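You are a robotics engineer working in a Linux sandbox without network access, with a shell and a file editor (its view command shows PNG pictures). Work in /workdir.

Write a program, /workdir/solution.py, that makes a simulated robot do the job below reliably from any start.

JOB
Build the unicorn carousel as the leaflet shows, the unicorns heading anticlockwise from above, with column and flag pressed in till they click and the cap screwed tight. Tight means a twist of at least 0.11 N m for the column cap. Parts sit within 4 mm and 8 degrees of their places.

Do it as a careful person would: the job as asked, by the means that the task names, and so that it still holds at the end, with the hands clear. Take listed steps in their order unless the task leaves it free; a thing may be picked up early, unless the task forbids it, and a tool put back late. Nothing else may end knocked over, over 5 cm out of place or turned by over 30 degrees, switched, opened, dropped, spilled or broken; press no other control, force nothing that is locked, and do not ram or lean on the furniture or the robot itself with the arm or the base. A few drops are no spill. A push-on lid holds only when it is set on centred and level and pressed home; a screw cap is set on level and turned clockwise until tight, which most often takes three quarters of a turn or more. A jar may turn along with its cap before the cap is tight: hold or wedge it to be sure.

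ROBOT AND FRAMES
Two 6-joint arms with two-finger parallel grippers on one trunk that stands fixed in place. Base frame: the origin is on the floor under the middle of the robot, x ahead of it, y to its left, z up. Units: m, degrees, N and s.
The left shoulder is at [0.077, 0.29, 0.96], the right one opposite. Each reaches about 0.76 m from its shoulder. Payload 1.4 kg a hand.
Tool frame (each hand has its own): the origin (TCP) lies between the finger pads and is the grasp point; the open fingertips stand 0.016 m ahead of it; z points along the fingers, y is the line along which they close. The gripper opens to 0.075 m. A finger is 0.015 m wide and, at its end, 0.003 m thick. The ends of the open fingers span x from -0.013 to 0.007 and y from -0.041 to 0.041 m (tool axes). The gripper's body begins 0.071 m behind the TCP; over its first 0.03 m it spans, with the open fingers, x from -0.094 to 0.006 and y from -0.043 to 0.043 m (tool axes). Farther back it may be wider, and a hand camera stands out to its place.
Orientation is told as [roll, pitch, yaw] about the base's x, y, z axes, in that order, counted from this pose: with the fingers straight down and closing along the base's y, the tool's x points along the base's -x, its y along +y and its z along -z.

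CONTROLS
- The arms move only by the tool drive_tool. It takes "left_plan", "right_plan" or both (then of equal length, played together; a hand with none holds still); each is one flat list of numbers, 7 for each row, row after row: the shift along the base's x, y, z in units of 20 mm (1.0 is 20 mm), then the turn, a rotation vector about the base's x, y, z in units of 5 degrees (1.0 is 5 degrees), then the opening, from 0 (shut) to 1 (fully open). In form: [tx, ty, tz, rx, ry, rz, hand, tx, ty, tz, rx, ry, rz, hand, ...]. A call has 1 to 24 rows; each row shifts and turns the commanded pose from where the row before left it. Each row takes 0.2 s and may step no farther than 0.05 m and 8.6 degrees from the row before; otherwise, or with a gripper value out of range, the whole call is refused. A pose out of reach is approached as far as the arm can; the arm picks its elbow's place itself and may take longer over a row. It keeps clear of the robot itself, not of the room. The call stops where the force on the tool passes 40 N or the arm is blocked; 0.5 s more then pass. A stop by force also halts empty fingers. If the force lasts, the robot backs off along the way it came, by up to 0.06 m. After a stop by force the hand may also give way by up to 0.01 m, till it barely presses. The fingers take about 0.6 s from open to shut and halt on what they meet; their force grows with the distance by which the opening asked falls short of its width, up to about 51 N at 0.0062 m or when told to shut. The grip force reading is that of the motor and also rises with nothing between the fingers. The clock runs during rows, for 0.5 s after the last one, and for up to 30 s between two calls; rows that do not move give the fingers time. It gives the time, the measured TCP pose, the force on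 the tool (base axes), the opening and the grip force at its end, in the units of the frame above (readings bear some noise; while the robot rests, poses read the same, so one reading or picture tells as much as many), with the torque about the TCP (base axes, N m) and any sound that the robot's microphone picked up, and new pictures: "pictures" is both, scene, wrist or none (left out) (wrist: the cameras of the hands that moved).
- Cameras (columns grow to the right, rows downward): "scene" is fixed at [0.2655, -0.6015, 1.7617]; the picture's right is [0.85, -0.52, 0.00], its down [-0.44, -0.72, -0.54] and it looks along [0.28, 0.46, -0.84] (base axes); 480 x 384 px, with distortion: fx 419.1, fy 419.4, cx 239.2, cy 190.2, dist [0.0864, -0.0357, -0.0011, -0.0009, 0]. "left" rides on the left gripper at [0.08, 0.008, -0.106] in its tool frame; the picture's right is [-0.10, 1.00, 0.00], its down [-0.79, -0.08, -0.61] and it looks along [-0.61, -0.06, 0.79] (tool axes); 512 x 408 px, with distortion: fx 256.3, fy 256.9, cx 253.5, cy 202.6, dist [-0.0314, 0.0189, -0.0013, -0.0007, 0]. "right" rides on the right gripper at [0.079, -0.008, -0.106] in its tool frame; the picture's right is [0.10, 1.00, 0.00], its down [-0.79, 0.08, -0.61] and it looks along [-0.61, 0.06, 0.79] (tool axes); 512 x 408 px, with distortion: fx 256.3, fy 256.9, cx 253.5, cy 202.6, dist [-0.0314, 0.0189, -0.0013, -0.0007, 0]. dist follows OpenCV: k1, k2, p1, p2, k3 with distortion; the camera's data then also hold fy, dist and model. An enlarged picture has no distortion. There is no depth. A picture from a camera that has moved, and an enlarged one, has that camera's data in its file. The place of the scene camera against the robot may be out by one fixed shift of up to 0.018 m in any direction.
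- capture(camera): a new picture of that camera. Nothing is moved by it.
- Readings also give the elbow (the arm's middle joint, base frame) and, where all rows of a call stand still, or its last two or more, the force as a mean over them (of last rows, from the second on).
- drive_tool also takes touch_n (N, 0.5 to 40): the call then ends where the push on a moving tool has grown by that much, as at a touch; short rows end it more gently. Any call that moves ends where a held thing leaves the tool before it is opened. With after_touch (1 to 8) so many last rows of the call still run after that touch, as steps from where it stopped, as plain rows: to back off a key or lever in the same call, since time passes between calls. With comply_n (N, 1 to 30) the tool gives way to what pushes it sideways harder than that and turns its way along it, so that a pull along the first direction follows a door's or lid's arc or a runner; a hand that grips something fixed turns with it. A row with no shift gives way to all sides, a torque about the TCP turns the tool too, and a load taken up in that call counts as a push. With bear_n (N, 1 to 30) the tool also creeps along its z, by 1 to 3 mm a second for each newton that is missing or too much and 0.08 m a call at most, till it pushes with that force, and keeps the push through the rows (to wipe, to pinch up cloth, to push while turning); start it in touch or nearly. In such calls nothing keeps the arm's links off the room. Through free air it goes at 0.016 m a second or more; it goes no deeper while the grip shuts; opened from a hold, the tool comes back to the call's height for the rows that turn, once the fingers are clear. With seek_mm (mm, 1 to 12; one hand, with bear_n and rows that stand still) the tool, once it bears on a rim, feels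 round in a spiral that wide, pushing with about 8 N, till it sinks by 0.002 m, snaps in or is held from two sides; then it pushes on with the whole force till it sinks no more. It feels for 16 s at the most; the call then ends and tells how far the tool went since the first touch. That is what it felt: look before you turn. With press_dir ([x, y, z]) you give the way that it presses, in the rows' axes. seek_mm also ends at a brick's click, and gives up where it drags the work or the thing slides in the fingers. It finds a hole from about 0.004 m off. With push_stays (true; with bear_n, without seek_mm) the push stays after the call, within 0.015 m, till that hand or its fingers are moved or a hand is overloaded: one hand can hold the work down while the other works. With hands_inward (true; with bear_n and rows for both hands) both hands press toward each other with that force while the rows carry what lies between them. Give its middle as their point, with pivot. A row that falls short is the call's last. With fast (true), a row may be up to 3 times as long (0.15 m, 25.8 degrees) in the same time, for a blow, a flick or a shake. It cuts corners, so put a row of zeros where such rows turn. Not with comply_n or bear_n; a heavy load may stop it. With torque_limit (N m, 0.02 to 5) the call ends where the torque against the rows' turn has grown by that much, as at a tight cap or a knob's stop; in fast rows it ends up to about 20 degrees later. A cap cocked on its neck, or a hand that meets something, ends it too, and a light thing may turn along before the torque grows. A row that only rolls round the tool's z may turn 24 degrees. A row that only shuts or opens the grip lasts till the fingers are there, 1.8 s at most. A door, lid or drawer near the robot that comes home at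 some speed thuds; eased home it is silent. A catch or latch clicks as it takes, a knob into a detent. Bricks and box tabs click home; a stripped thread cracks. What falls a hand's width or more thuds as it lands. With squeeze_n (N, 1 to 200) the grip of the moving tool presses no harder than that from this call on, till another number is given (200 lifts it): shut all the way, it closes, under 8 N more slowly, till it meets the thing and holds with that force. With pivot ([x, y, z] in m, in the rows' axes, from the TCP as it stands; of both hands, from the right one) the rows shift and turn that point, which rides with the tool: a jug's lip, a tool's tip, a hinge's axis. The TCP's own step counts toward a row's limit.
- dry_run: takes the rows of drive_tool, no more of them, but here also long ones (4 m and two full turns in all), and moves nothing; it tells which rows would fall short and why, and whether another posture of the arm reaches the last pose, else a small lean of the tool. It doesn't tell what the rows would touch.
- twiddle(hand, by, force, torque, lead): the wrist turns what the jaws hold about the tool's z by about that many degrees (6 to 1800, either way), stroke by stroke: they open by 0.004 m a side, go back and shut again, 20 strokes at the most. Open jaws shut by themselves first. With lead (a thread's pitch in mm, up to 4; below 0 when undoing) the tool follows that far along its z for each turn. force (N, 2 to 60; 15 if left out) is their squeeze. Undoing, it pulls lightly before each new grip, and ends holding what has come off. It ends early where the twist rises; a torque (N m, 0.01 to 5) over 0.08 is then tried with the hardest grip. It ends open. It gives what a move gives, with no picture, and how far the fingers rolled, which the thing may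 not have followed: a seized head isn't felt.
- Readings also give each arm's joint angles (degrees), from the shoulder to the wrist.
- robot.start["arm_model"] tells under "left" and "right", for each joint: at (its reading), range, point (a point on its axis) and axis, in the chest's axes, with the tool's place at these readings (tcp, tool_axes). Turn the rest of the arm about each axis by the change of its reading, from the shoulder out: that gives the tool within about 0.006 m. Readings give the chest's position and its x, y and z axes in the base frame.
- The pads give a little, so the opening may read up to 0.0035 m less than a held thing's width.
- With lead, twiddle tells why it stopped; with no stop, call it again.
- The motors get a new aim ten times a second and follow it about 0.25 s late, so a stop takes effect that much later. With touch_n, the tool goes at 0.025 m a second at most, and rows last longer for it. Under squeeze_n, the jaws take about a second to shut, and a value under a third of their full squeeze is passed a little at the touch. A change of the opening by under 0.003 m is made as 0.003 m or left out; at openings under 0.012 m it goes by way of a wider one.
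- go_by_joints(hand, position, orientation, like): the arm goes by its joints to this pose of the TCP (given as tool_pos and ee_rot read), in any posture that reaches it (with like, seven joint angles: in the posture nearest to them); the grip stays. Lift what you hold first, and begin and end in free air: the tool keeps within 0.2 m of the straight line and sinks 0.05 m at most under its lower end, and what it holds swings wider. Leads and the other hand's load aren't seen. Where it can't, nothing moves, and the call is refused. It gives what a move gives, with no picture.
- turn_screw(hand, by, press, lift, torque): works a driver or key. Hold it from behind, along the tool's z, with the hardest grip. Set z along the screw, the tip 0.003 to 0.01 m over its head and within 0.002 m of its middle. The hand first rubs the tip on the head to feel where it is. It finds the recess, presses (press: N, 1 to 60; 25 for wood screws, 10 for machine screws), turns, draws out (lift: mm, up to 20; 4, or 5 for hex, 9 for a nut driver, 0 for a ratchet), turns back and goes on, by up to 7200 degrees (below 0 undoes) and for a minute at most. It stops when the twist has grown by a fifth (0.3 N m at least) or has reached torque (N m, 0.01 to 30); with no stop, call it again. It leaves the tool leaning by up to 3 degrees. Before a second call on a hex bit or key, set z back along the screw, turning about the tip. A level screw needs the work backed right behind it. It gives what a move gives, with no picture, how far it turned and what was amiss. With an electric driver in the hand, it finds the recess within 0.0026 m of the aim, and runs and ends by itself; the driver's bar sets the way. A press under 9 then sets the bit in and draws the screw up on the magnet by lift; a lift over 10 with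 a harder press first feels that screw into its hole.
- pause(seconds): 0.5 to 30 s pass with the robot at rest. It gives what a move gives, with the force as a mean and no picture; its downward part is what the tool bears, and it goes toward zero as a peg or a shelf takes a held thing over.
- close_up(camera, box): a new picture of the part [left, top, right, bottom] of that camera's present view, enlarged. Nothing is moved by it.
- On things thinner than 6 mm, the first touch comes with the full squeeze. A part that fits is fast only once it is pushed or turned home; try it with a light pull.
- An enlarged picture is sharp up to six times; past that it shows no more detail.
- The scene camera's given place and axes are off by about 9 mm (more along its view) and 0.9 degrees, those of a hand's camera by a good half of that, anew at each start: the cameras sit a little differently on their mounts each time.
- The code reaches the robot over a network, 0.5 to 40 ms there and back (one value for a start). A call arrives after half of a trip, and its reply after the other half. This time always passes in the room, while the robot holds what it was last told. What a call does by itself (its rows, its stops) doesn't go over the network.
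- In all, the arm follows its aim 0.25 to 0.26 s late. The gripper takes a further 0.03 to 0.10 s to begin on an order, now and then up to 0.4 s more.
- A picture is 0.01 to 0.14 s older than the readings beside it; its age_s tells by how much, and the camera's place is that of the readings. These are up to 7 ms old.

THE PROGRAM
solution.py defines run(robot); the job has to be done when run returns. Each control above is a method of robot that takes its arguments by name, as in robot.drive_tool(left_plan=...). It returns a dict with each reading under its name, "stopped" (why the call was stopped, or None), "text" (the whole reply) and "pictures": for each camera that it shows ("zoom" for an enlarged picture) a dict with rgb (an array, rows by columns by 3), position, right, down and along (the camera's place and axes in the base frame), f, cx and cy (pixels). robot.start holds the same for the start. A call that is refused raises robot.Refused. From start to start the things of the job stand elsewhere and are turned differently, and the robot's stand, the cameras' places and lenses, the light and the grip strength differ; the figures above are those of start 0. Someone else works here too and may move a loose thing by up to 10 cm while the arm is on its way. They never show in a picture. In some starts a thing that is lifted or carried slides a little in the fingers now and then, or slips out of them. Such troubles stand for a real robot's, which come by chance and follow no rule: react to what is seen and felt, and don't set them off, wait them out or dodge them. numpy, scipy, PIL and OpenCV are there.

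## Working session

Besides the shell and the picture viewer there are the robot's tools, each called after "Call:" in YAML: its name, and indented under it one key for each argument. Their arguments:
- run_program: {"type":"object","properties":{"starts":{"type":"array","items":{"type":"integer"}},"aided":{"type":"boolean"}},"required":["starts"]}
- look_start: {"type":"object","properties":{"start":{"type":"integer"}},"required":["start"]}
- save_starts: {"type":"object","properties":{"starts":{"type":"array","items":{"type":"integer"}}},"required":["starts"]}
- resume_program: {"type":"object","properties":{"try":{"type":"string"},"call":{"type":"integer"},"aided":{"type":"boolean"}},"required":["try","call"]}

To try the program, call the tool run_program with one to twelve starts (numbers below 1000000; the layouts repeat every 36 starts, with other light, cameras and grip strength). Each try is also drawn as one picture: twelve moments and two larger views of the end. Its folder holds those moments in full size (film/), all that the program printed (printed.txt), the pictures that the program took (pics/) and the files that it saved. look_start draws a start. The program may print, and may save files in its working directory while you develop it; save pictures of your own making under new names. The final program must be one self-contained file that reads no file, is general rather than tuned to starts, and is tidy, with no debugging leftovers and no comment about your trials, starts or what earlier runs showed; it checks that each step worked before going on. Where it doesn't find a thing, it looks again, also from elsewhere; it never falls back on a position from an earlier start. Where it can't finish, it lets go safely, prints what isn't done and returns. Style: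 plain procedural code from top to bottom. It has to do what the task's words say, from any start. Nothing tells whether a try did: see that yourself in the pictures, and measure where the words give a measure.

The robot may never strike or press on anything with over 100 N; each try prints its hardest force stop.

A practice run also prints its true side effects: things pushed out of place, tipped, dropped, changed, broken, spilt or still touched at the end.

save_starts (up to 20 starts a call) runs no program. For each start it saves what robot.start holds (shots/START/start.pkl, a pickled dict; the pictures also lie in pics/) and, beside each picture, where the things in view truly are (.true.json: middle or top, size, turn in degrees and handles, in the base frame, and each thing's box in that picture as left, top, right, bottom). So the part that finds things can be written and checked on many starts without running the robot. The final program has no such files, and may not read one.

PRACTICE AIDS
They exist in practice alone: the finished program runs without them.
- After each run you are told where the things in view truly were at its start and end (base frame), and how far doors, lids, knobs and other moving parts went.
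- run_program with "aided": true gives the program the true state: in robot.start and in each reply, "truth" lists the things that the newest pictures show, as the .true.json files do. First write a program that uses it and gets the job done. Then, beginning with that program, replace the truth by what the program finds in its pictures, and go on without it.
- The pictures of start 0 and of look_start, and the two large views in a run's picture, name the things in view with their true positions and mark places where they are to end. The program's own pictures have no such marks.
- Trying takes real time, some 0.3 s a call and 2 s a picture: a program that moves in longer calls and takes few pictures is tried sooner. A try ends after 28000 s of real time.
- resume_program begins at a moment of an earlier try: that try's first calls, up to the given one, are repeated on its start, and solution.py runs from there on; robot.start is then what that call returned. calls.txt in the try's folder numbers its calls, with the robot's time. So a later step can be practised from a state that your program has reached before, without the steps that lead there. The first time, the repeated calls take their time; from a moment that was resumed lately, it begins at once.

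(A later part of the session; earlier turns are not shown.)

```bash
cd /workdir; cat src/80_handling*
```

```text
# ------------------------------------------------------------------------------- handling parts

ROUGH = np.r_[[1.2 * MM] * 3, [2 * DEG] * 3]


def approach(arm, tool, opening, squeeze):
    """Bring the open hand to a short way from a pose among things, and give that place."""
    ready = way_out(arm, tool, opening, WORLD["things"])
    if ready is None:
        raise Trouble(f"no room for the {arm['side']} hand")
    set_jaws(arm, opening, squeeze_n=squeeze)
    travel(arm, solve_joints(arm["root"], ready))
    return ready


def draw_back(arm, obstacles):
    away = way_out(arm, tool_now(arm), arm["opening"], obstacles)
    glide(arm, shift(z=0.03) @ tool_now(arm) if away is None else away)


def grip(thing, plan):
    """Go to a part, check in a picture that it is still there, and grip it."""
    arm, before = plan["arm"], thing["pose"]
    park(other(arm))
    ready = approach(arm, before @ plan["hold"], plan["opening"], HOLDS[thing["kind"]][3])
    picture = snap(arm, middle_of(thing), thing["shape"]["radius"] + 0.02)
    share = refine(thing, [picture], [before], 5 * MM, (2.5, 3))
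    colours = colour_share([picture], thing)
    lay_down(thing, [picture])
    say("take", thing["kind"], arm["side"], f"share {share:.2f} colours {colours:.2f}", md(difference(thing["pose"], before)))  #D
    if share < 0.45 or colours < 0.15 or share + colours < 0.8:
        thing.update(pose=before, sure=False)
        raise Trouble(f"the {thing['kind']} is not where it was")
    tool = thing["pose"] @ plan["hold"]
    ready = shift(*(tool - before @ plan["hold"])[:3, 3]) @ ready
    if abs(carry(inv(ready), tool_now(arm)[:3, 3])[1]) > 1.5 * MM:
        glide(arm, ready)
    glide(arm, tool)
    settle(arm, tool, np.zeros(3), ROUGH, 2)
    set_jaws(arm, 0)
    say("  width", mm(arm["width"]), WORLD["reply"][arm["side"] + "_gripper_force"], md(difference(tool_now(arm), tool)))  #D
    arm.update(held=thing, grip=inv(plan["hold"]), taken=(thing["pose"], plan["hold"]))
    check_grip(arm)
    return arm


def take(thing, plan):
    arm = grip(thing, plan)
    glide(arm, shift(z=LIFT) @ thing["pose"] @ plan["hold"])
    check_grip(arm)


def holds_well(arm):
    width = HOLDS[arm["held"]["kind"]][0]
    return 0.8 * width - 2.5 < arm["width"] / MM < width + 2


def check_grip(arm):
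    if not holds_well(arm):
        raise Trouble(f"the hand is not holding the {arm['held']['kind']} properly")


def let_go(arm, thing):
    """Open the hand and draw it back from a thing."""
    width = max(HOLDS[thing["kind"]][0] * MM, arm["width"])
    arm["held"], thing["squash"] = None, np.eye(4)
    openings = np.minimum(width + np.array([14, 10, 6]) * MM, JAW)
    free = gaps(moved_balls(tool_now(arm), hand_balls(openings)), all_but(thing))
    set_jaws(arm, openings[np.argmax(np.minimum(free, 2.5 * MM))])
    draw_back(arm, WORLD["things"])


def set_down(arm, target):
    """Lay the held part on the table."""
    thing, tool = arm["held"], target @ inv(arm["grip"])
    travel(arm, solve_joints(arm["root"], shift(z=LIFT) @ tool))
    check_grip(arm)
    glide(arm, shift(z=-2 * MM) @ tool, learn=False)
    thing["pose"] = target
    let_go(arm, thing)


def shove(thing):
    """Push a part that cannot be gripped where it lies."""
    arm, (start, end) = plan_shove(thing)
    park(other(arm))
    approach(arm, start, 0.0, 10)
    glide(arm, start)
    settle(arm, start, 14 * MM * UP, ROUGH, 2)
    glide(arm, end, 0.005, False)
    draw_back(arm, all_but(thing))
    set_jaws(arm, 0.04)
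    thing["pose"] = shift(*0.6 * (end - start)[:3, 3]) @ thing["pose"]


def fetch(thing, goal):
    """Take a part so that it can go to its goal; if need be, lay it down better first."""
    for _ in range(5):
        plan = plan_transfer(thing, goal)
        if plan:
            take(thing, plan)
            return plan
        plan = plan_transfer(thing, stopover(thing, goal))
        if plan:
            take(thing, plan)
            set_down(plan["arm"], plan["target"])
        else:
            shove(thing)
        locate(thing)
    raise Trouble(f"the {thing['kind']} cannot be taken")


def carousel():
    """The base and all that has been put on it, each after its carrier."""
    return things_of("base") + WORLD["built"]


def attach(thing, job):
    yaw = bearing((inv(job["carrier"]["pose"] @ job["seat"]) @ thing["pose"])[:3, 0])
    thing.update(carrier=job["carrier"], placed=True, sure=True, lean=np.eye(4),
                 seat=job["seat"] @ turn(Z, yaw * (job["kind"] != "pole")))
    WORLD["built"].append(thing)
    ride(carousel()[:-1])


def ride(fitted=()):
    """Put the models of the carousel's parts on their seats, except those that were just fitted."""
    for thing in carousel()[1:]:
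        if not any(thing is one for one in fitted):
            thing["pose"] = thing["carrier"]["pose"] @ thing["seat"] @ thing["lean"]


def spin_model(angle):
    deck = things_of("deck")[0]
    deck.update(seat=deck["seat"] @ turn(Z, angle), pose=deck["pose"] @ turn(Z, angle))
    ride([deck])


def find_poles(pictures, span):
    """Find how far the deck has spun, up to span degrees, and how each pole leans in its hole."""
    deck = things_of("deck")[0]
    spins = np.arange(-span, span + 1)
    tilts = lattice(*[np.linspace(-5, 5, 17) * DEG] * 2)
    tilts = tilts[norm(tilts, axis=1) < 5.1 * DEG]
    leans = shift(z=6 * MM) @ turn(X, tilts[:, 0]) @ turn(Y, tilts[:, 1]) @ shift(z=-6 * MM)
    totals, poles = -1.5 * np.minimum(abs(spins), 3), []
    for hole in np.array(HOLES) * MM:
        foot = deck["pose"] @ shift(*hole)
        moves = shift(*(carry(deck["pose"] @ turn(Z, spins * DEG), np.r_[hole, 0]) - foot[:3, 3]).T)
        standing_in = [pole for pole in riders(deck, "pole") if norm(pole["seat"][:2, 3] - hole) < MM]
        for picture in pictures if not standing_in else ():
            totals += rod_scores(picture, {"shape": SHAPES["hole"], "pose": foot}, moves)
        for pole in standing_in:
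            motions = moves[:, None] @ deck["pose"] @ pole["seat"] @ leans @ inv(pole["pose"])
            scores = sum(rod_scores(picture, one, motions) for picture in pictures
                         for one in [pole] + riders(pole, "short straw", "long straw"))
            scores -= 0.6 * norm(difference(leans, pole["lean"])[:, 3:], axis=1) / DEG
            totals += scores.max(1)
            poles.append((pole, scores.argmax(1)))
    for pole, best in poles:
        pole["lean"] = leans[best[totals.argmax()]]
    if abs(spins[totals.argmax()]) > 1.5: say("  spin found", spins[totals.argmax()], np.round(np.sort(totals)[[-1, -2, -5, 0]]))  #D
    spin_model(spins[totals.argmax()] * DEG)


def rod_scores(picture, thing, motions):
    """How much of a round thing's outline, filled with its colour, shows after each motion."""
    local, _, normals = projected(picture, thing)
    maps, poses = edge_maps(picture), motions @ thing["pose"]

    def indices(points):
        spots = np.round(pixels(picture, carry(poses, points))).astype(int) + SLIDE
        x, y = np.moveaxis(spots.clip(0, np.array(maps.shape[:0:-1]) - 1), -1, 0)
        return y, x

    edges = maps[(directions(normals), *indices(local))]
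    if not thing["shape"]["paint"]:
        return edges.sum(-1)
    colour = np.pad(coloured(picture, thing["shape"]["paint"][0][0], 0.1), SLIDE)
    return np.sum((0.25 + edges) * colour[indices(local * UP)], -1)


def riders(carrier, *kinds):
    return [thing for thing in carousel()[1:] if thing["carrier"] is carrier and thing["kind"] in kinds]


def scene_for(thing, point):
    """The middle and radius of what has to be seen while a part's mouth is at a point."""
    base = carousel()[0]["pose"]
    if thing and thing["kind"] == "canopy":
        return carry(base, 0.11 * UP), 0.14
    if things_of("canopy")[0]["placed"]:
        return carry(base, 0.195 * UP), 0.075
    return point + 0.35 * (carry(base, 0.04 * UP) - point), 0.1


def watch(arm, thing, point, sweep):
    """Bring the other hand's camera to where it sees a point from another side than this one's.

    The canopy hides its place, so it is watched from low down, with all of the carousel.
    """
    watcher, (centre, radius) = other(arm), scene_for(thing, point)
    obstacles = WORLD["things"] + [one for joints in [*sweep, None] for one in arm_things(arm, joints)]
    around = np.vstack([carry(one["pose"], one["shape"]["corners"]) for one in carousel() + [thing]])
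    around = RANDOM.choice(around[norm(around - centre, axis=1) < max(radius, 0.09)], 40)
    if thing["kind"] == "canopy":
        point, elevation, aims = centre, 0.2, [(0.09, (0.25, 0.45), (0, 30))] * 2
    else:
        elevation, aims = 0.5, [(size, (0.17, 0.38), (10, 65)) for size in (0.04, 0.07)]
    postures = np.vstack([viewpoints(watcher, point, *one, obstacles) for one in aims])
    blinds = [] if thing["kind"] == "canopy" else all_but(thing)
    mouth = sightlines(watcher, postures, point + circle(0.008, 0.002, 8), blinds)[0].mean(1)
    rest = sightlines(watcher, postures, around, [])[0].mean(1)
    ways = carry(tool_pose(watcher["root"], postures), watcher["mount"][:3, 3]) - point
    own = unit(carry(tool_now(arm), arm["mount"][:3, 3]) - point)
    across = norm(np.cross(unit(ways), own), axis=1)
    costs = (-3 * mouth - 4 * rest - 2.5 * across + 3 * norm(ways, axis=1)
             + 1.5 * abs(unit(ways)[:, 2] - elevation) + 0.1 * effort(watcher, postures))
    i = go_to_one(watcher, postures, costs)
    say("watch", f"seen {mouth[i]:.2f} {rest[i]:.2f} across {across[i]:.2f}", mm(ways[i]))  #D


def carousel_beliefs(parts, home, doubt):
    """That the base is within doubt mm of its home and that the other parts are on their seats."""
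    return [near(parts[0], (doubt, doubt, 1.5), (0.3, 0.3, 0.1), home)] + [
        near(one, *LOOSENESS.get(one["kind"], (0.25, 0.5)), one["seat"] @ one["lean"], one["carrier"])
        for one in parts[1:]]


def find_axle(pictures):
    """Fit the parts on the carousel's axis and give them.

    The last picture finds them. Then the first one's camera is taken to be right, so that all
    comes out in its arm's own frame.
    """
    axle = [one for one in carousel() if one["kind"] in ANCHORS]
    base, camera, home = axle[0], pictures[-1]["pose"], axle[0]["home"]
    for attempt in range(5):
        jitter = RANDOM.normal(0, min(attempt, 1), 6) * np.r_[[2 * MM] * 3, DEG, DEG, 0]
        base["pose"], pictures[-1]["pose"] = nudged(home, jitter), camera
        ride()
        fit(pictures[-1:], [(axle, (8 + 4 * attempt) * MM)], carousel_beliefs(axle, home, 3 + 2 * attempt))
        fit(pictures, [(axle, 5 * MM)], carousel_beliefs(axle, home, 1 + attempt)
            + [near(picture, 2, 0.4) for picture in pictures[1:]])
        ride(axle)
        say("  axle", f"{share_of(axle, 0):.2f} {share_of(axle, -1):.2f}", sum(one["points"] for one in axle), "base", md(difference(base["pose"], home)), "cam", md(difference(pictures[-1]["pose"], camera)))  #D
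        if share_of(axle) > 0.7 - 0.04 * attempt:
            if attempt > 1 or share_of(axle[:2], 0) > 0.5:
                base["home"] = shift(*base["pose"][:2, 3], TABLE)
            return axle
    base["pose"] = home
    ride()
    raise Trouble("the carousel is not as it was")


def look(arm, point, thing=None, spread=(1, 1), span=9, alone=False):
    """Fit the carousel, and a thing that may be off by spread, in both hands' pictures or in this
    one's alone. The deck may have spun by span degrees."""
    pictures = [snap(one, *scene_for(thing, point)) for one in (arm, other(arm))[:2 - alone]]
    looked(pictures, arm, thing, spread, span)  #D
    study(pictures, thing, spread, span)
    if thing and thing is arm["held"]:
        check_grip(arm)
        if share_of([thing]) < 0.5:
            find_in_hand(arm, pictures)
        arm["grip"] = inv(tool_now(arm)) @ thing["pose"]
    return pictures


def find_in_hand(arm, pictures):
    """Find the held part anew; it may have slid or swung between the pads."""
    thing, pads = arm["held"], tool_now(arm) @ shift(z=8 * MM)
    before, old = thing["pose"], share_of([thing])
    guesses = [pads @ turn(Y, swing * DEG) @ inv(pads) @ before for swing in (0, -7, 7, -15, 15, -25, 25)]
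    share = refine(thing, pictures, guesses, 0.012, (6, 6))
    say("in hand", f"{old:.2f} -> {share:.2f}", md(difference(thing["pose"], before)))  #D
    if share < max(old + 0.12, 0.5):
        thing["pose"] = before
        if old < 0.3:
            raise Trouble(f"the {thing['kind']} is not to be seen in the hand")


def study(pictures, thing, spread, span):
    cameras = [near(picture, 2, 0.4) for picture in pictures[1:]]
    group = find_axle(pictures)
    base, decks = group[0], group[1:2]
    poles = []
    if decks and not things_of("canopy")[0]["placed"]:
        find_poles(pictures, span)
        poles = riders(decks[0], "pole")
        straws = [one for pole in poles for one in riders(pole, "short straw", "long straw")]
        group = group + poles + straws
    searches, beliefs = [(group, 0)], carousel_beliefs(group, base["home"], 1) + cameras
    if thing:
        was = thing["pose"]  #D
        searches.append(([thing], 2.5 * spread[0] * MM))
        beliefs.append(near(thing, *spread))
    fit(pictures, searches, beliefs)
    for deck in decks:
        spin = bearing((inv(base["pose"] @ deck["seat"]) @ deck["pose"])[:3, 0])
        deck["seat"] = deck["seat"] @ turn(Z, spin)
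    for pole in poles:
        axis = (inv(pole["carrier"]["pose"] @ pole["seat"]) @ pole["pose"])[:3, 2]
        pole["lean"] = standing(6 * MM * UP, axis, (1, 0, 0)) @ shift(z=-6 * MM)
    ride(group)
    if thing: say("look", thing["kind"], thing["match"], thing["points"], md(difference(thing["pose"], was)))  #D
    if poles: say("  poles", *[f"{share_of([p]):.2f}{dg(difference(p['lean'], np.eye(4))[3:5]).round(1)}" for p in poles])  #D


def target_for(job, thing, height):
    """Where a held part has to be at this height in its carrier's frame.

    Round parts keep their yaw. A leaning pole is met at its top and then stood upright.
    """
    carrier, way = job["carrier"], FITS[job["kind"]]
    place = job["seat"] @ shift(z=(height + way.mouth - way.seated) * MM)
    pose = carrier["pose"] @ inv(carrier["lean"]) @ place
    if height > way.meets - 10:
        pose[:3, 3] = (carrier["pose"] @ place)[:3, 3]
    yaw = 0.0 if "unicorn" in job["kind"] else bearing((inv(pose) @ thing["pose"])[:3, 0])
    return pose @ turn(Z, yaw) @ shift(z=-way.mouth * MM)


def mouth_of(thing, pose=None):
    return carry(thing["pose"] if pose is None else pose, FITS[thing["kind"]].mouth * MM * UP)


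def bring(arm, job):
    """Carry the held part to above its place, and the other hand to where it can watch."""
    thing, goal = arm["held"], goal_for(job)
    park(other(arm))
    options = ways_to_put(arm, job["kind"], inv(arm["grip"])[None], np.zeros(1), goal, all_but(thing))
    if not options:
        raise Trouble(f"the {job['kind']} cannot be put on with this grip")
    tool = goal["poses"][options[0][1]] @ inv(arm["grip"])
    sweep = upward(arm, tool[None], np.linspace(goal["rise"], 0, 3))[0]
    travel(arm, sweep[0])
    check_grip(arm)
    watch(arm, thing, mouth_of(thing, target_for(job, thing, FITS[job["kind"]].meets)), sweep)


def aim(arm, job):
    """Bring the held part's mouth to just above its carrier's, checked in pictures.

    Its last way down is to be made by the shoulder alone, whose arc is allowed for. It is aimed a
    little short, for the soft wrist lets it slide outward as soon as it touches.
    """
    thing, way = arm["held"], FITS[job["kind"]]
    yaw = 3 if "unicorn" in job["kind"] else 20
    tolerance = np.r_[way.slack * MM, way.slack * MM, 1.3 * MM, DEG, DEG, yaw * DEG]
    for attempt in range(5):
        target, point = target_for(job, thing, way.meets), mouth_of(thing, arm["grip"])
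        joints = solve_joints(arm["root"], target @ inv(arm["grip"]))
        if np.isnan(joints).any():
            raise Trouble(f"the place of the {job['kind']} is out of reach")
        frames = link_frames(arm["root"], joints)
        x, y, z = jacobian(frames, carry(frames[6], point))[:3] @ give_for(arm, joints, point, UP)
        joints[1] -= 2.5 * MM / norm((target[:3, 3] - arm["root"][:3, 3])[:2])
        short = np.array([x, y]) * -0.7 * MM / max(np.hypot(x, y), z) * (way.released < way.meets)
        goal = shift(*short) @ tool_pose(arm["root"], joints)
        error = difference(goal @ shift(*point), tool_now(arm) @ shift(*point))
        say("aim", attempt, md(error))  #D
        if attempt and abs(error / tolerance).max() < 1.2 + 0.15 * attempt:
            return
        if norm(error[:3]) > 6 * MM:
            glide(arm, shift(z=2 * MM) @ goal)
        settle(arm, goal, point, tolerance, 5)
        say("  settled", md(difference(goal @ shift(*point), tool_now(arm) @ shift(*point))))  #D
        look(arm, mouth_of(thing, target), thing)


def offset_of(job, thing, height):
    """Where a part's mouth is, in mm, from where it ought to be at a height."""
    target = target_for(job, thing, height)
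    return (mouth_of(thing) - mouth_of(thing, target)) @ target[:3, :3] / MM


def engage(arm, job):
    """Get the held part started on its carrier. If it stops on the chamfer, it is steered in."""
    thing, meets = arm["held"], FITS[job["kind"]].meets
    for _ in range(4):
        aim(arm, job)
        for depth in (4, 6, 7):
            if depth < 7:
                plunge(arm, job, depth)
            else:
                lower(arm, job, meets - depth)
            look(arm, mouth_of(thing), thing, (1, 2))
            offset = offset_of(job, thing, meets)
            say("engage", offset)  #D
            if offset[2] < -2.6 and norm(offset[:2]) < 2.5:
                return
            if norm(offset[:2]) > 2.2 or (depth > 4 and offset[2] > -0.8):
                break
        glide(arm, shift(z=(7 - offset[2]) * MM) @ tool_now(arm))
        look(arm, mouth_of(thing), thing, (2, 3))
    raise Trouble(f"the {job['kind']} does not go on")


def height_of(job, thing):
    """How high a part is in its carrier's frame, in mm."""
    return carry(inv(job["carrier"]["pose"]), thing["pose"][:3, 3])[2] / MM


def plunge(arm, job, depth):
    """Lower the held part into its carrier's mouth with the shoulder alone."""
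    way = np.array([0, 1, 0, 0, 0, 0])
    drop = (height_of(job, arm["held"]) - FITS[job["kind"]].meets + depth) * MM
    joints = posture(arm)
    angle = drop / norm((arm["held"]["pose"][:3, 3] - arm["root"][:3, 3])[:2])
    rows = [np.where(way, command_for(arm, joints + way * angle * part, way), arm["command"])
            for part in (0, 0.3, 0.55, 0.8, 1)]
    drive(arm, rows)
    say("plunge", f"{height_of(job, arm['held']) - FITS[job['kind']].meets:.1f}", dg(posture(arm) - joints), arm["wrench"])  #D


def lower(arm, job, height, force=0.0):
    """Slide the held part down to a height on its carrier, leaning on it with a force."""
    thing = arm["held"]
    target = target_for(job, thing, height)
    start, end = tool_now(arm), target @ inv(arm["grip"])
    step = difference(end, start)
    count = int(norm(step[:3]) / (5 * MM)) + 3
    path = solve_joints(arm["root"], np.array([nudged(start, step * part)
                                               for part in np.linspace(0, 1, count + 1)]))
    if leeway(path).min() < -3.5 * DEG:
        raise Trouble("the way down is out of reach")
    rows = [command_for(arm, joints, way) for joints, way in zip(path[1:], ways_along(path))]
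    give = give_for(arm, path[-1], mouth_of(thing, arm["grip"]), -target[:3, 2])
    drive(arm, [row + give * min(0.3 * k, force, 1) for k, row in enumerate(rows)]
          + [rows[-1] + give * force])
    say("lower", force, f"{height_of(job, thing) - height:.1f}", md(difference(thing["pose"], target)), arm["wrench"])  #D


def thread(arm, job):
    """Draw a straw or a unicorn a little way down its pole, so that the pole stands upright.

    It is to slide the rest of the way by itself; pushed, it would bind and tip the deck.
    """
    thing, height = arm["held"], FITS[job["kind"]].released
    lower(arm, job, height)
    for _ in range(3):
        look(arm, mouth_of(thing), thing, (1, 2))
        offset = offset_of(job, thing, height)
        say("thread", offset)  #D
        if norm(offset[:2]) < 1.3:
            break
        settle(arm, target_for(job, thing, height + offset[2]) @ inv(arm["grip"]),
               mouth_of(thing, arm["grip"]), np.r_[0.7 * MM, 0.7 * MM, 4 * MM, [1.5 * DEG] * 3], 2)


def press(arm, force):
    """Press the held part down for a moment. A stop of the arm only ends that."""
    rest = arm["command"]
    give = give_for(arm, posture(arm), mouth_of(arm["held"], arm["grip"]), -force * UP)
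    try:
        drive(arm, [rest + give * part for part in (0.2, 0.5, 0.8, 1, 1, 1, 1, 0.7, 0.4, 0.15, 0)])
    except Stopped:
        pass
    say("press", force, dg(give), WORLD["clicked"], arm["wrench"])  #D


def seat(arm, job):
    """Push the held part home; the column and the flag have to click."""
    thing, way, clicks = arm["held"], FITS[job["kind"]], job["kind"] in CLICKING
    for force in way.forces:
        lower(arm, job, way.released, 1.5 if clicks else force)
        if clicks and not WORLD["clicked"]:
            press(arm, force - 1.5)
        look(arm, mouth_of(thing), thing, (2, 3))
        offset = offset_of(job, thing, way.released)
        say("seat", force, offset)  #D
        if WORLD["clicked"] if clicks else offset[2] < 2.5:
            return
    raise Trouble(f"the {job['kind']} does not go home")
```

```bash
cd /workdir; cat src/85_turning* src/90_steps*
```

```text
# ------------------------------------------------------------------------ turning about the axis

STEP = 5 * DEG
LEAD = 3.2 * MM / (2 * np.pi)                 # the cap's way down for each radian
TWIST, ENOUGH = 0.165, 0.14                 # N m aimed at and accepted; 0.11 is asked


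def arcs(arm, point, opening, obstacles, wanted):
    """The best run of tool poses, STEP apart and anticlockwise, in which the fingertips grip an
    upright axis at a point; gives its cost, too."""
    headings = bearing(point - arm["root"][:3, 3]) + np.arange(-30, 31) * STEP
    best = (np.inf, None)
    for tilt in np.arange(0, 71, 10) * DEG:
        tools = (shift(*point) @ hand_pose(headings, np.full(len(headings), tilt))
                 @ shift(-3 * MM, 0, -7 * MM))
        joints = solve_joints(arm["root"], tools)
        costs = awkwardness(joints)
        good = np.isfinite(costs)
        costs[good] += crowding(arm, joints[good], opening, obstacles)
        for length in range(3, min(int(abs(wanted) / STEP) + 2, 37)):
            runs = np.lib.stride_tricks.sliding_window_view(costs, length + 1).max(1)
            cost = runs.min() + 0.6 * np.ceil(abs(wanted) / STEP / length - 0.01)
            if cost < best[0]:
                best = (cost, tools[runs.argmin():][:length + 1])
    return best


def stroke(arm, tools):
    """Turn what stands between the jaws along a run of tool poses; gives by how much."""
    set_jaws(arm, 0)
    if not 0.02 < arm["width"] < 0.03:
        raise Trouble("the hand is not holding the column's neck")
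    start = tool_now(arm)
    follow(arm, solve_joints(arm["root"], tools[1:]), 0.011, learn=False)
    angle = difference(tool_now(arm), start)[5]
    say("stroke", arm["side"], dg(angle), mm(arm["width"]), md(difference(tool_now(arm), tools[-1])))  #D
    return angle


def spin_deck(angle):
    """Turn the deck, with all that is on it, by the column's neck."""
    column = things_of("column")[0]
    neck, opening = carry(column["pose"], 146 * MM * UP), 0.042
    arm, (_, tools) = min([(arm, arcs(arm, neck, opening, WORLD["things"], angle)) for arm in WORLD["arms"]],
                          key=lambda pair: pair[1][0])
    if tools is None:
        raise Trouble("the deck cannot be turned")
    tools = tools[::int(np.sign(angle))]
    park(other(arm))
    approach(arm, tools[0], opening, 8)
    glide(arm, tools[0])
    while True:
        run = tools[:round(abs(angle) / STEP) + 1]
        settle(arm, run[0], np.zeros(3), ROUGH, 2)
        turned = stroke(arm, run)
        spin_model(turned)
        angle -= turned
        set_jaws(arm, opening)
        if abs(angle) < 2 * STEP:
            break
        follow(arm, solve_joints(arm["root"], run[::-1][1:]), 0.02)
    draw_back(arm, WORLD["things"])


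def rim_grips(arm):
    """Tool poses in which the fingertips pinch the deck's rim from above and below; best first."""
    around, skew, dip = RANDOM.uniform((0, -25, 10), (360, 25, 25), (4000, 3)).T * DEG
    tools = (things_of("deck")[0]["pose"] @ turn(Z, around) @ shift(75 * MM, 0, 7.5 * MM)
             @ turn(Z, np.pi + skew) @ turn(Y, np.pi / 2 + dip)
             @ turn(Z, RANDOM.choice([-90, 90], len(dip)) * DEG)
             @ shift(-1.5 * MM, 0, (7.5 * np.sin(dip) - 12) * MM))
    joints = solve_joints(arm["root"], tools)
    costs = awkwardness(joints) + 2 * dip + abs(skew)
    good = cheapest(costs, 600)
    costs = costs[good] + crowding(arm, joints[good], 0.028, WORLD["things"])
    return [(costs[i], tools[good[i]]) for i in cheapest(costs, 12)]


def plan_screwing(point):
    """The arm that is to turn the cap, its strokes, and the pose in which the other one holds."""
    best = (np.inf, None, None, None)
    for holder in WORLD["arms"]:
        for cost, tool in rim_grips(holder):
            busy = arm_things(holder, solve_joints(holder["root"], tool))
            more, tools = arcs(other(holder), point, 0.044, WORLD["things"] + [
                {**one, "kind": "arm"} for one in busy], 2 * np.pi)
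            if way_out(holder, tool, 0.028, WORLD["things"]) is not None:
                best = min(best, (cost + more, other(holder), tools, tool), key=lambda plan: plan[0])
    if best[1] is None:
        raise Trouble("the cap cannot be reached for screwing")
    say("screwing", best[1]["side"], f"{best[0]:.1f}", len(best[2]), dg(np.arccos(-best[2][0, 2, 2])))  #D
    return best[1:]


def moment_about(arm, point, count):
    """The mean of some readings of the moment about the upright through a point of the tool."""
    wrenches = [arm["wrench"]]
    for _ in range(count - 1):
        take_readings(WORLD["robot"].pause(seconds=0.5))
        _DBG["calls"] += 1  #D
        wrenches.append(arm["wrench"])
    wrench = np.mean(wrenches, 0)
    return wrench[5] - np.cross(tool_now(arm)[:3, :3] @ point, wrench[:3])[2]


def screw_stroke(arm, tools, press, idle=None):
    """Turn along a run of tool poses, pressing down, till the twist has come up or stays high.

    Gives the twist after each step. The joints' friction shows in the readings, so the idle
    moments of strokes that met no resistance are taken off.
    """
    path = solve_joints(arm["root"], shift(z=-np.arange(len(tools)) * STEP * LEAD) @ tools)
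    axis = carry(inv(tools[0]), carry(things_of("cap")[0]["pose"], 9.5 * MM * UP))
    twists, strain = [], []
    for k, way in enumerate(ways_along(path)):
        give = give_for(arm, path[k + 1], axis, -press * min(k / 2 + 0.5, 1) * UP,
                        -sum(strain[-1:]) * UP)
        drive(arm, [command_for(arm, joints, way) + give
                    for joints in (path[k:k + 2].mean(0), path[k + 1])])
        if idle is None:
            twists.append(moment_about(arm, axis, 2))
            continue
        doubtful = strain or moment_about(arm, axis, 1) - idle[k] > 0.05
        twists.append(moment_about(arm, axis, 5 if doubtful else 1) - idle[k])
        strain = strain + twists[-1:] if twists[-1] > 0.05 else []
        if strain: _DBG.get("tell", lambda *a: 0)(f"  {k} {twists[-1]:.3f}", arm)  #D
        if twists[-1] > TWIST or len(strain) > 7:
            break
    drive(arm, [command_for(arm, path[k + 1], np.zeros(6)) + give * part for part in (0.6, 0.3, 0)])
    say("twists", np.round(1000 * np.array(twists)).astype(int), mm(arm["width"]))  #D
    return np.array(twists)


def screw_cap():
    """Hold the deck by its rim and turn the cap till it takes enough twist."""
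    cap = things_of("cap")[0]
    planned = carry(cap["pose"], 6 * MM * UP)
    arm, tools, hold = plan_screwing(planned)
    holder, tools = other(arm), tools[::-1]
    park(arm)
    approach(holder, hold, 0.028, 15)
    glide(holder, hold)
    settle(holder, hold, 12 * MM * UP, np.r_[MM, MM, 0.6 * MM, [2 * DEG] * 3], 4)
    set_jaws(holder, 0)
    if not 0.01 < holder["width"] < 0.02:
        raise Trouble("the hand is not holding the deck's rim")
    approach(arm, shift(z=6 * MM) @ tools[0], 0.044, 30)
    glide(arm, shift(z=6 * MM) @ tools[0])
    idles, press, turned, twists = [], 3.5, 0, [0]
    while twists[-1] < ENOUGH and press < 7 and turned < 1200 * DEG:
        look(arm, middle_of(cap), alone=True)
        cap["seat"][2, 3] = np.clip(height_of(cap, cap), 149, 156) * MM
        run = shift(*carry(cap["pose"], 9.5 * MM * UP) - planned) @ tools
        say("cap at", mm(cap["seat"][2, 3]), mm(cap["pose"][:3, 3] - carousel()[0]["pose"][:3, 3]))  #D
        settle(arm, run[0], np.zeros(3), ROUGH, 2)
        if not idles:
            idles.append(screw_stroke(arm, run, 0))
            follow(arm, solve_joints(arm["root"], run[::-1]), 0.025)
            continue
        set_jaws(arm, 0)
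        if abs(arm["width"] / MM - HOLDS["cap"][0]) > 4:
            raise Trouble("the hand is not holding the cap properly")
        idle = np.mean(idles, 0)
        twists = screw_stroke(arm, run, press, idle)
        set_jaws(arm, 0.044)
        _DBG.get("tell", lambda *a: 0)("open", arm)  #D
        turned += len(twists) * STEP
        cap["seat"][2, 3] -= len(twists) * STEP * LEAD
        if len(twists) < len(idle):
            press += 1.5
        elif twists[-3:].mean() < 0.04:
            idles.append(idle + twists)
        if twists[-1] < ENOUGH:
            follow(arm, solve_joints(arm["root"], run[len(twists)::-1]), 0.025)
    let_go(arm, cap)
    set_jaws(holder, 0.028)
    draw_back(holder, WORLD["things"])
    if twists[-1] < ENOUGH:
        raise Trouble("the cap does not get tight")
# ------------------------------------------------------------------------------------ the steps

def job_for(kind, carrier, hole=(0, 0), yaw=0.0):
    return {"kind": kind, "carrier": carrier,
            "seat": shift(*np.r_[hole, FITS[kind].seated] * MM) @ turn(Z, yaw)}


def offer(kind):
    """A loose part of this kind and, for each arm, grasps of it with their costs.

    Grasps that it takes a stopover to get are among them, at a price.
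    """
    loose = [thing for thing in things_of(kind) if not thing["placed"]]
    thing = min(loose, key=lambda thing: thing.get("failures", 0) + norm(middle_of(thing) - middle_of(carousel()[0])))
    holds, costs = [rows[:400] for rows in fitting_grasps(kind)]
    takes = [ways_to_take(arm, thing) for arm in WORLD["arms"]]
    return thing, [(arm, np.r_[own, holds], np.r_[own_costs, costs + 6])
                   for arm, (own, _, own_costs) in zip(WORLD["arms"], takes)]


def choose(jobs):
    """The job that is best done next, the part for it and the spin that the deck is to get first."""
    if "pole" not in (jobs[0]["kind"], jobs[0]["carrier"]["kind"]):
        return jobs[0], things_of(jobs[0]["kind"])[0], 0
    offers = {kind: offer(kind) for kind in sorted({job["kind"] for job in jobs})}
    best = (np.inf, 0, jobs[0])
    for spin in sorted(np.arange(-170, 181, 17.0) * DEG, key=abs):
        price = 1.5 * (spin != 0) + abs(spin) / (150 * DEG)
        if price + 1 > best[0]:
            break
        spin_model(spin)
        for job in jobs:
            thing, ways = offers[job["kind"]]
            for arm, holds, costs in ways:
                for *_, cost in ways_to_put(arm, job["kind"], holds, costs, goal_for(job), all_but(thing), 1):
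                    best = min(best, (cost + price, spin, job), key=lambda option: option[0])
        spin_model(-spin)
    say("choose", best[2]["kind"], f"{best[0]:.1f}", dg(best[1]))  #D
    return best[2], offers[best[2]["kind"]][0], best[1]


def put(job, thing):
    """Take a part, unless a hand has it already, set it on its carrier and let it go."""
    arm = holder_of(thing) or fetch(thing, goal_for(job))["arm"]
    thing["on its way"] = True
    bring(arm, job)
    say(arm["side"], dg(posture(arm)))  #D
    has_poles = any(pole["placed"] for pole in things_of("pole"))
    look(arm, mouth_of(thing), thing, (3, 3), 21 if has_poles else 45)
    if job["kind"] == "canopy":
        aim(arm, job)
    else:
        engage(arm, job)
        (thread if job["carrier"]["kind"] == "pole" else seat)(arm, job)
    let_go(arm, thing)
    return arm


def holder_of(thing):
    return next((arm for arm in WORLD["arms"] if arm["held"] is thing), None)


def find_on_carrier(job, thing, pictures):
    """Look for a part that was let go at its seat, then higher up; tells whether it is there."""
    way, scores = FITS[job["kind"]], []
    poses = [target_for(job, thing, height) for height in np.arange(way.seated, way.clear + 2, 2)]
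    for thing["pose"] in poses:
        scores.append(colour_share(pictures, thing))
    for thing["pose"] in (poses[0], poses[np.argmax(scores)], poses[-1]):
        study(pictures, thing, (2, 4), 9)
        share, colours = share_of([thing]), colour_share(pictures, thing)
        say("ON", f"share {share:.2f} colours {colours:.2f} of {max(scores):.2f}", md(difference(thing["pose"], poses[0])))  #D
        if share > 0.4 and colours > max(0.2, 0.6 * max(scores)) and share + colours > 0.85:
            thing["sure"] = True
            return True
    return False


def is_home(job, thing):
    """Whether a part that was found on its carrier sits as it should."""
    offset = offset_of(job, thing, FITS[job["kind"]].seated)
    spin = difference(thing["pose"], target_for(job, thing, FITS[job["kind"]].seated))[5]
    return (norm(offset[:2]) < 3.5 and abs(offset[2]) < 2.8 and abs(spin) < 5.5 * DEG
            and (job["kind"] not in CLICKING or WORLD["clicked"]))


def correct(job, thing):
    """Grip a part that is stuck on its carrier, or sits askew, and help it home."""
    way, height = FITS[job["kind"]], height_of(job, thing)
    plan = plan_transfer(thing, {"poses": target_for(job, thing, min(height, way.released))[None],
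                                 "costs": np.zeros(1), "rise": 0.01})
    if plan is None:
        raise Trouble(f"the {job['kind']} is stuck out of reach")
    arm = grip(thing, plan)
    watch(arm, thing, mouth_of(thing), [])
    if height > way.meets - 2:
        glide(arm, shift(z=5 * MM) @ tool_now(arm))
        look(arm, mouth_of(thing), thing, (3, 3))
        (aim if job["kind"] == "canopy" else engage)(arm, job)
    if way.forces:
        seat(arm, job)
    elif job["kind"] != "canopy" or height < way.meets - 2:
        lower(arm, job, max(way.seated + 1, min(height - 10, way.released)))
    let_go(arm, thing)
    return arm


def view_carousel(thing=None):
    """Pictures from two sides of the carousel, which may have been moved, taken by a free hand."""
    base, centre = carousel()[0], carry(carousel()[0]["pose"], 0.08 * UP)
    arm = min(WORLD["arms"], key=lambda arm: bool(arm["held"]) + norm(arm["stand"][:3, 3] - centre))
    park(other(arm))
    points = carry(thing["pose"], thing["shape"]["corners"][::3]) if thing else centre + circle(0.06, 0, 8)
    postures = viewpoints(arm, centre, 0.13, (0.3, 0.48), (20, 50))
    pictures = [snap(arm, centre, 0.15) for _ in tour(arm, postures, points, all_but(thing), 2, 0.42)]
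    try:
        study(pictures, None, None, 45)
    except Trouble:
        mark = [one for one in carousel() if one["kind"] in ("base", "deck", "canopy")][-1]
        moves = shift(*lattice(*[np.arange(-0.12, 0.121, 0.004)] * 2).T)
        for one in carousel():
            one["sure"] = False
        scores = support(pictures, evidence(pictures, mark), mark["shape"], moves @ mark["pose"])
        for one in carousel():
            one["sure"] = True
        base["home"] = moves[scores.sum(1).argmax()] @ base["home"]
        say("carousel moved", mm(moves[scores.sum(1).argmax()][:3, 3]))  #D
        study(pictures, None, None, 45)
    return pictures


def free_hands(job=None):
    """After a mishap, draw both hands back. A part that is still held well is lifted clear."""
    for arm in sorted(WORLD["arms"], key=lambda arm: -tool_now(arm)[2, 3]):
        thing = arm["held"]
        if thing and holds_well(arm) and job:
            near_by = norm(offset_of(job, thing, FITS[job["kind"]].seated)[:2]) < 25
            rise = (FITS[job["kind"]].clear + 14 - height_of(job, thing)) * MM if near_by else 0
            glide(arm, shift(z=max(rise, 0.01)) @ tool_now(arm))
        elif thing:
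            let_go(arm, thing)
        elif room(arm, posture(arm)[None])[0] < 0.02:
            set_jaws(arm, max(arm["opening"], arm["width"] + 0.012))
            draw_back(arm, WORLD["things"])


def lay_aside(arm):
    """Set the held part down in a free place, or else where it was taken from."""
    thing, (place, hold) = arm["held"], arm["taken"]
    places = free_places(thing)
    goal = {"poses": places, "costs": np.zeros(len(places)), "rise": LIFT}
    options = ways_to_put(arm, thing["kind"], inv(arm["grip"])[None], np.zeros(1), goal, all_but(thing), 1)
    if options:
        place = places[options[0][1]]
    else:
        arm["grip"], place = inv(hold), shift(z=3 * MM) @ place
    park(other(arm))
    set_down(arm, place)
    thing["on its way"] = False


def recover(job, thing, regrip):
    """Find out where things are after a mishap; tells whether the part is on its carrier."""
    free_hands(job)
    if holder_of(thing) and regrip:
        lay_aside(holder_of(thing))
    if thing.get("on its way") and not holder_of(thing):
        last = thing["pose"]
        thing.update(pose=target_for(job, thing, FITS[job["kind"]].seated), sure=False)
        if find_on_carrier(job, thing, view_carousel(thing)):
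            return True
        thing["pose"] = shift(z=TABLE + 0.02 - carry(last, thing["shape"]["middle"])[2]) @ last
    else:
        view_carousel()
    if not holder_of(thing):
        thing["on its way"] = False
        locate(thing)
    return False


def install(jobs):
    """Put on a part for each of these jobs and check it; after a mishap, try again."""
    while jobs:
        job, thing, spin = choose(jobs)
        way = FITS[job["kind"]]
        say("PUT", job["kind"], f"real {_tm.time() - _DBG['t0']:.0f}")  #D
        on_carrier, mishap, WORLD["clicked"] = False, None, False
        for attempt in range(9):
            try:
                if mishap:
                    on_carrier, mishap = recover(job, thing, attempt % 3 != 1), None
                    if on_carrier and is_home(job, thing):
                        break
                    spin = 0 if on_carrier or holder_of(thing) else choose([job])[2]
                if spin:
                    spin_deck(spin)
                arm = (correct if on_carrier else put)(job, thing)
                thing["pose"] = target_for(job, thing, way.seated)
                pictures = [snap(one, *scene_for(thing, middle_of(thing))) for one in (arm, other(arm))]
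                if find_on_carrier(job, thing, pictures) and is_home(job, thing):
                    break
                raise Trouble(f"the {job['kind']} is not in its place")
            except Trouble as trouble:
                mishap = trouble
                say("MISHAP", trouble)  #D
        else:
            raise mishap
        attach(thing, job)
        jobs = [one for one in jobs if one is not job]
        if _DBG.get("save"): save_world(f"w{len(WORLD['built']):02d}")  #D


def make_room():
    """Move the parts that could not be taken beside the finished carousel farther off."""
    base = carousel()[0]["pose"]
    for thing in things_of("short straw", "long straw", "canopy", "cap", "crown", "flag"):
        finished = new_thing("carousel", base)
        cost = min(ways_to_take(arm, thing)[2].min(initial=np.inf) for arm in WORLD["arms"])
        WORLD["things"] = all_but(finished)
        say("room", thing["kind"], f"{cost:.1f}")  #D
        if cost > 4.5 and norm(middle_of(thing) - base[:3, 3]) < 0.25:
            places = free_places(thing)
            places = places[norm(places[:, :2, 3] - base[:2, 3], axis=1) > 0.24]
            try:
                plan = fetch(thing, {"poses": places, "costs": np.zeros(len(places)), "rise": LIFT})
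                set_down(plan["arm"], plan["target"])
            except Trouble as trouble:
                say("MISHAP", trouble)  #D
                free_hands()
            locate(thing)


def tighten():
    for attempt in range(4):
        try:
            if attempt:
                free_hands()
                view_carousel()
            return screw_cap()
        except Trouble as trouble:
            mishap = trouble
            say("MISHAP", trouble)  #D
    raise mishap


def stand_poles():
    deck = things_of("deck")[0]
    install([job_for("pole", deck, hole, 90 * DEG * (k + 1)) for k, hole in enumerate(HOLES)])


def thread_on_poles(*kinds):
    """One part on each pole, the kinds by turns, so that like ones stand opposite."""
    poles = sorted(things_of("pole"), key=lambda pole: bearing(pole["seat"][:3, 3]))
    install([job_for(kinds[k % 2], pole) for k, pole in enumerate(poles)])


def put_on(kind, carrier):
    install([job_for(kind, things_of(carrier)[0])])
```

```bash
cd /workdir; cat dev/debug.py; cat lg; ls runs/058_start2 runs/058_start2/film; wc -l runs/058_start2/log.txt
```

```text
import pickle as _pk, time as _tm, os as _os
np.set_printoptions(precision=2,suppress=True,linewidth=170)
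_DBG={'calls':0,'pics':[],'t0':_tm.time()}
def say(*a):
    with open('log.txt','a') as f: print(f"[{_DBG['calls']}|{WORLD.get('reply',{}).get('clock',0):.0f}]",*a,file=f)
def trace(arm,plan,reply):
    _DBG['calls']+=1
    if [l for l in reply['text'].splitlines() if not l.startswith(('left_','right_','chest','clock','stops so')) and 'allow a turn' not in l]: say('EVENT',arm['side'],[l for l in reply['text'].splitlines() if not l.startswith(('left_','right_','chest','clock','stops so')) and 'allow a turn' not in l])
def mm(v): return np.round(np.asarray(v)*1e3,1)
def dg(v): return np.round(np.asarray(v)/DEG,2)
def md(v): return f'{mm(v[:3])}{dg(v[3:])}'
def keep(name,obj): _pk.dump(obj,open(name+'.pkl','wb'))
def load(path): return _pk.load(open(path,'rb'))
def slim(p): return {**{k:p[k] for k in ('rgb','f','centre','hands')},'pose':p['pose'].copy(),'side':p['arm']['side'] if 'arm' in p else p['side'],'n':p.get('n',-1),'scale':p.get('scale',p['f']/.4)}
def fat(p):
    p=dict(p);p['smooth']=cv2.GaussianBlur(p['rgb'].astype(np.float32),(0,0),.8);p['pose']=p['pose'].copy();p.setdefault('scale',p['f']/.4)
    for a in WORLD['arms']:
        if a['side']==p['side']: p['arm']=a
    return p
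def snapped(p,told):
    _DBG['calls']+=1;p['n']=_DBG['calls'];a=p['arm']
    p['drift']=difference(standing(told['position'],told['along'],told['right']),tool_pose(a['stand'],a['read'])@a['given mount'])
    if _DBG.get('keep'): _DBG['pics'].append(dict(slim(p),tag=_DBG.get('tag')))
def overlay(p,things,z=1.5,text=''):
    im=cv2.resize(p['rgb'],None,fx=z,fy=z,interpolation=cv2.INTER_CUBIC)
    for k,t in enumerate(things):
        for x in drawn(p,t)[1]: cv2.circle(im,tuple(np.round(((x+.5)*z-.5)*16).astype(int).tolist()),13,[(255,255,0),(0,255,0),(0,255,255),(255,0,0)][k%4],-1,cv2.LINE_AA,4)
    im=np.ascontiguousarray(im[::-1,::-1]);cv2.putText(im,text,(4,16),0,.5,(255,255,0),1,cv2.LINE_AA)
    return im
def fitted(pictures,ts,cues):
    _DBG['cues']=cues
    if _DBG.get('draw'):
        _os.makedirs('fit',exist_ok=True)
        for i,p in enumerate(pictures):
            cv2.imwrite(f"fit/{p.get('n',0):04d}.jpg",overlay(p,ts,1,f"{p.get('n')} "+' '.join(f"{t['kind'][:3]}{t['match'][i]*100:.0f}" for t in ts))[:,:,::-1])
def grid(ims,cols=3,scale=1,out='/tmp/a.png'):
    ims=[cv2.resize(np.ascontiguousarray(i),None,fx=scale,fy=scale,interpolation=cv2.INTER_CUBIC if scale>1 else cv2.INTER_AREA) for i in ims]
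    h=max(i.shape[0] for i in ims);w=max(i.shape[1] for i in ims);M=np.zeros(((len(ims)+cols-1)//cols*h,cols*w,3),np.uint8)
    for k,i in enumerate(ims): M[k//cols*h:k//cols*h+i.shape[0],k%cols*w:k%cols*w+i.shape[1]]=i
    cv2.imwrite(out,M[:,:,::-1])
def begin(robot):
    WORLD['robot']=robot;WORLD['arms']=[new_arm('left',1,robot.start),new_arm('right',-1,robot.start)];take_readings(robot.start)
def save_world(name):
    shapes=bare();keep(name,dict(arms=WORLD['arms'],things=WORLD['things'],extra={k:v for k,v in WORLD.items() if k not in ('robot','arms','things','reply','tiles','calibration')}));say('saved',name)
    for t,s in zip(WORLD['things'],shapes): t['shape']=s
def load_world(path,robot=None):
    D=load(path);WORLD.update(D['extra']);WORLD['arms']=D['arms'];WORLD['things']=D['things']
    if things_of('room'):
        things_of('room')[0]['kind']='stand';new_thing('walls',shift(*things_of('base')[0]['pose'][:2,3],TABLE))
    for t in D['things']: t['shape']=SHAPES[t['kind']];t.setdefault('lean',np.eye(4));t.setdefault('squash',np.eye(4))
    things_of('base')[0].setdefault('home',shift(*things_of('base')[0]['pose'][:2,3],TABLE))
    if robot: WORLD['robot']=robot;take_readings(robot.start)
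    return D
def bare():
    shapes=[t.pop('shape') for t in WORLD['things']]
    return shapes
def looked(pictures,arm,thing,spread,span):
    if not _DBG.get('looks'): return
    _os.makedirs('looks',exist_ok=True);shapes=bare()
    P=[dict(slim(p),rgb=cv2.imencode('.jpg',p['rgb'],[cv2.IMWRITE_JPEG_QUALITY,97])[1]) for p in pictures]
    keep(f"looks/{_DBG['calls']:04d}",dict(arms=WORLD['arms'],things=WORLD['things'],extra=dict(built=WORLD.get('built',[])),args=(P,arm,thing,spread,span)))
    for t,s in zip(WORLD['things'],shapes): t['shape']=s
def load_look(path):
    P,arm,thing,spread,span=load_world(path)['args']
    return [fat(dict(p,rgb=cv2.imdecode(p['rgb'],1))) for p in P],arm,thing,spread,span
def tell(tag,arm=None,names=('roof flag','column cap','striped column','carousel deck','carousel base')):
    T=WORLD['robot'].capture(camera='scene');_DBG['calls']+=1;L=T.get('truth')
    if L is None: return
    L=L['things'] if isinstance(L,dict) else L
    d={t['name']:t for t in L}
    say(tag,*[f"{n[-4:]} {np.round(np.array(d[n]['centre'])*1000).astype(int)} {d[n]['yaw']} t{d[n].get('tilt')}" for n in names if n in d])
def resumed(robot):
    if 'from' not in _DBG: return 0
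    load_world('/workdir/runs/'+_DBG['from'][0]+'.pkl',robot);_DBG.get('fix',lambda:0)()
    return _DBG['from'][1]
_DBG['save']=1;_DBG['draw']=1
#!/bin/bash
# print the log of the last run (or of runs matching $1), optionally filtered by grep -v $2
cd /workdir; d=$(ls -d runs/${1}* | tail -1); grep -v "${2:-^$}" $d/log.txt | cut -c1-${3:-200}
runs/058_start2:
calls.txt
end.pkl
film
film.png
fit
log.txt
pics
printed.txt
s01.pkl
s02.pkl
s03.pkl
s04.pkl
s05.pkl
solution.py
w01.pkl
w02.pkl
w03.pkl
w04.pkl
w05.pkl
w06.pkl

runs/058_start2/film:
00_0s.png
01_42s.png
02_83s.png
03_124s.png
04_184s.png
05_270s.png
06_388s.png
07_543s.png
08_747s.png
09_878s.png
10_1032s.png
11_1174s.png
502 runs/058_start2/log.txt
```

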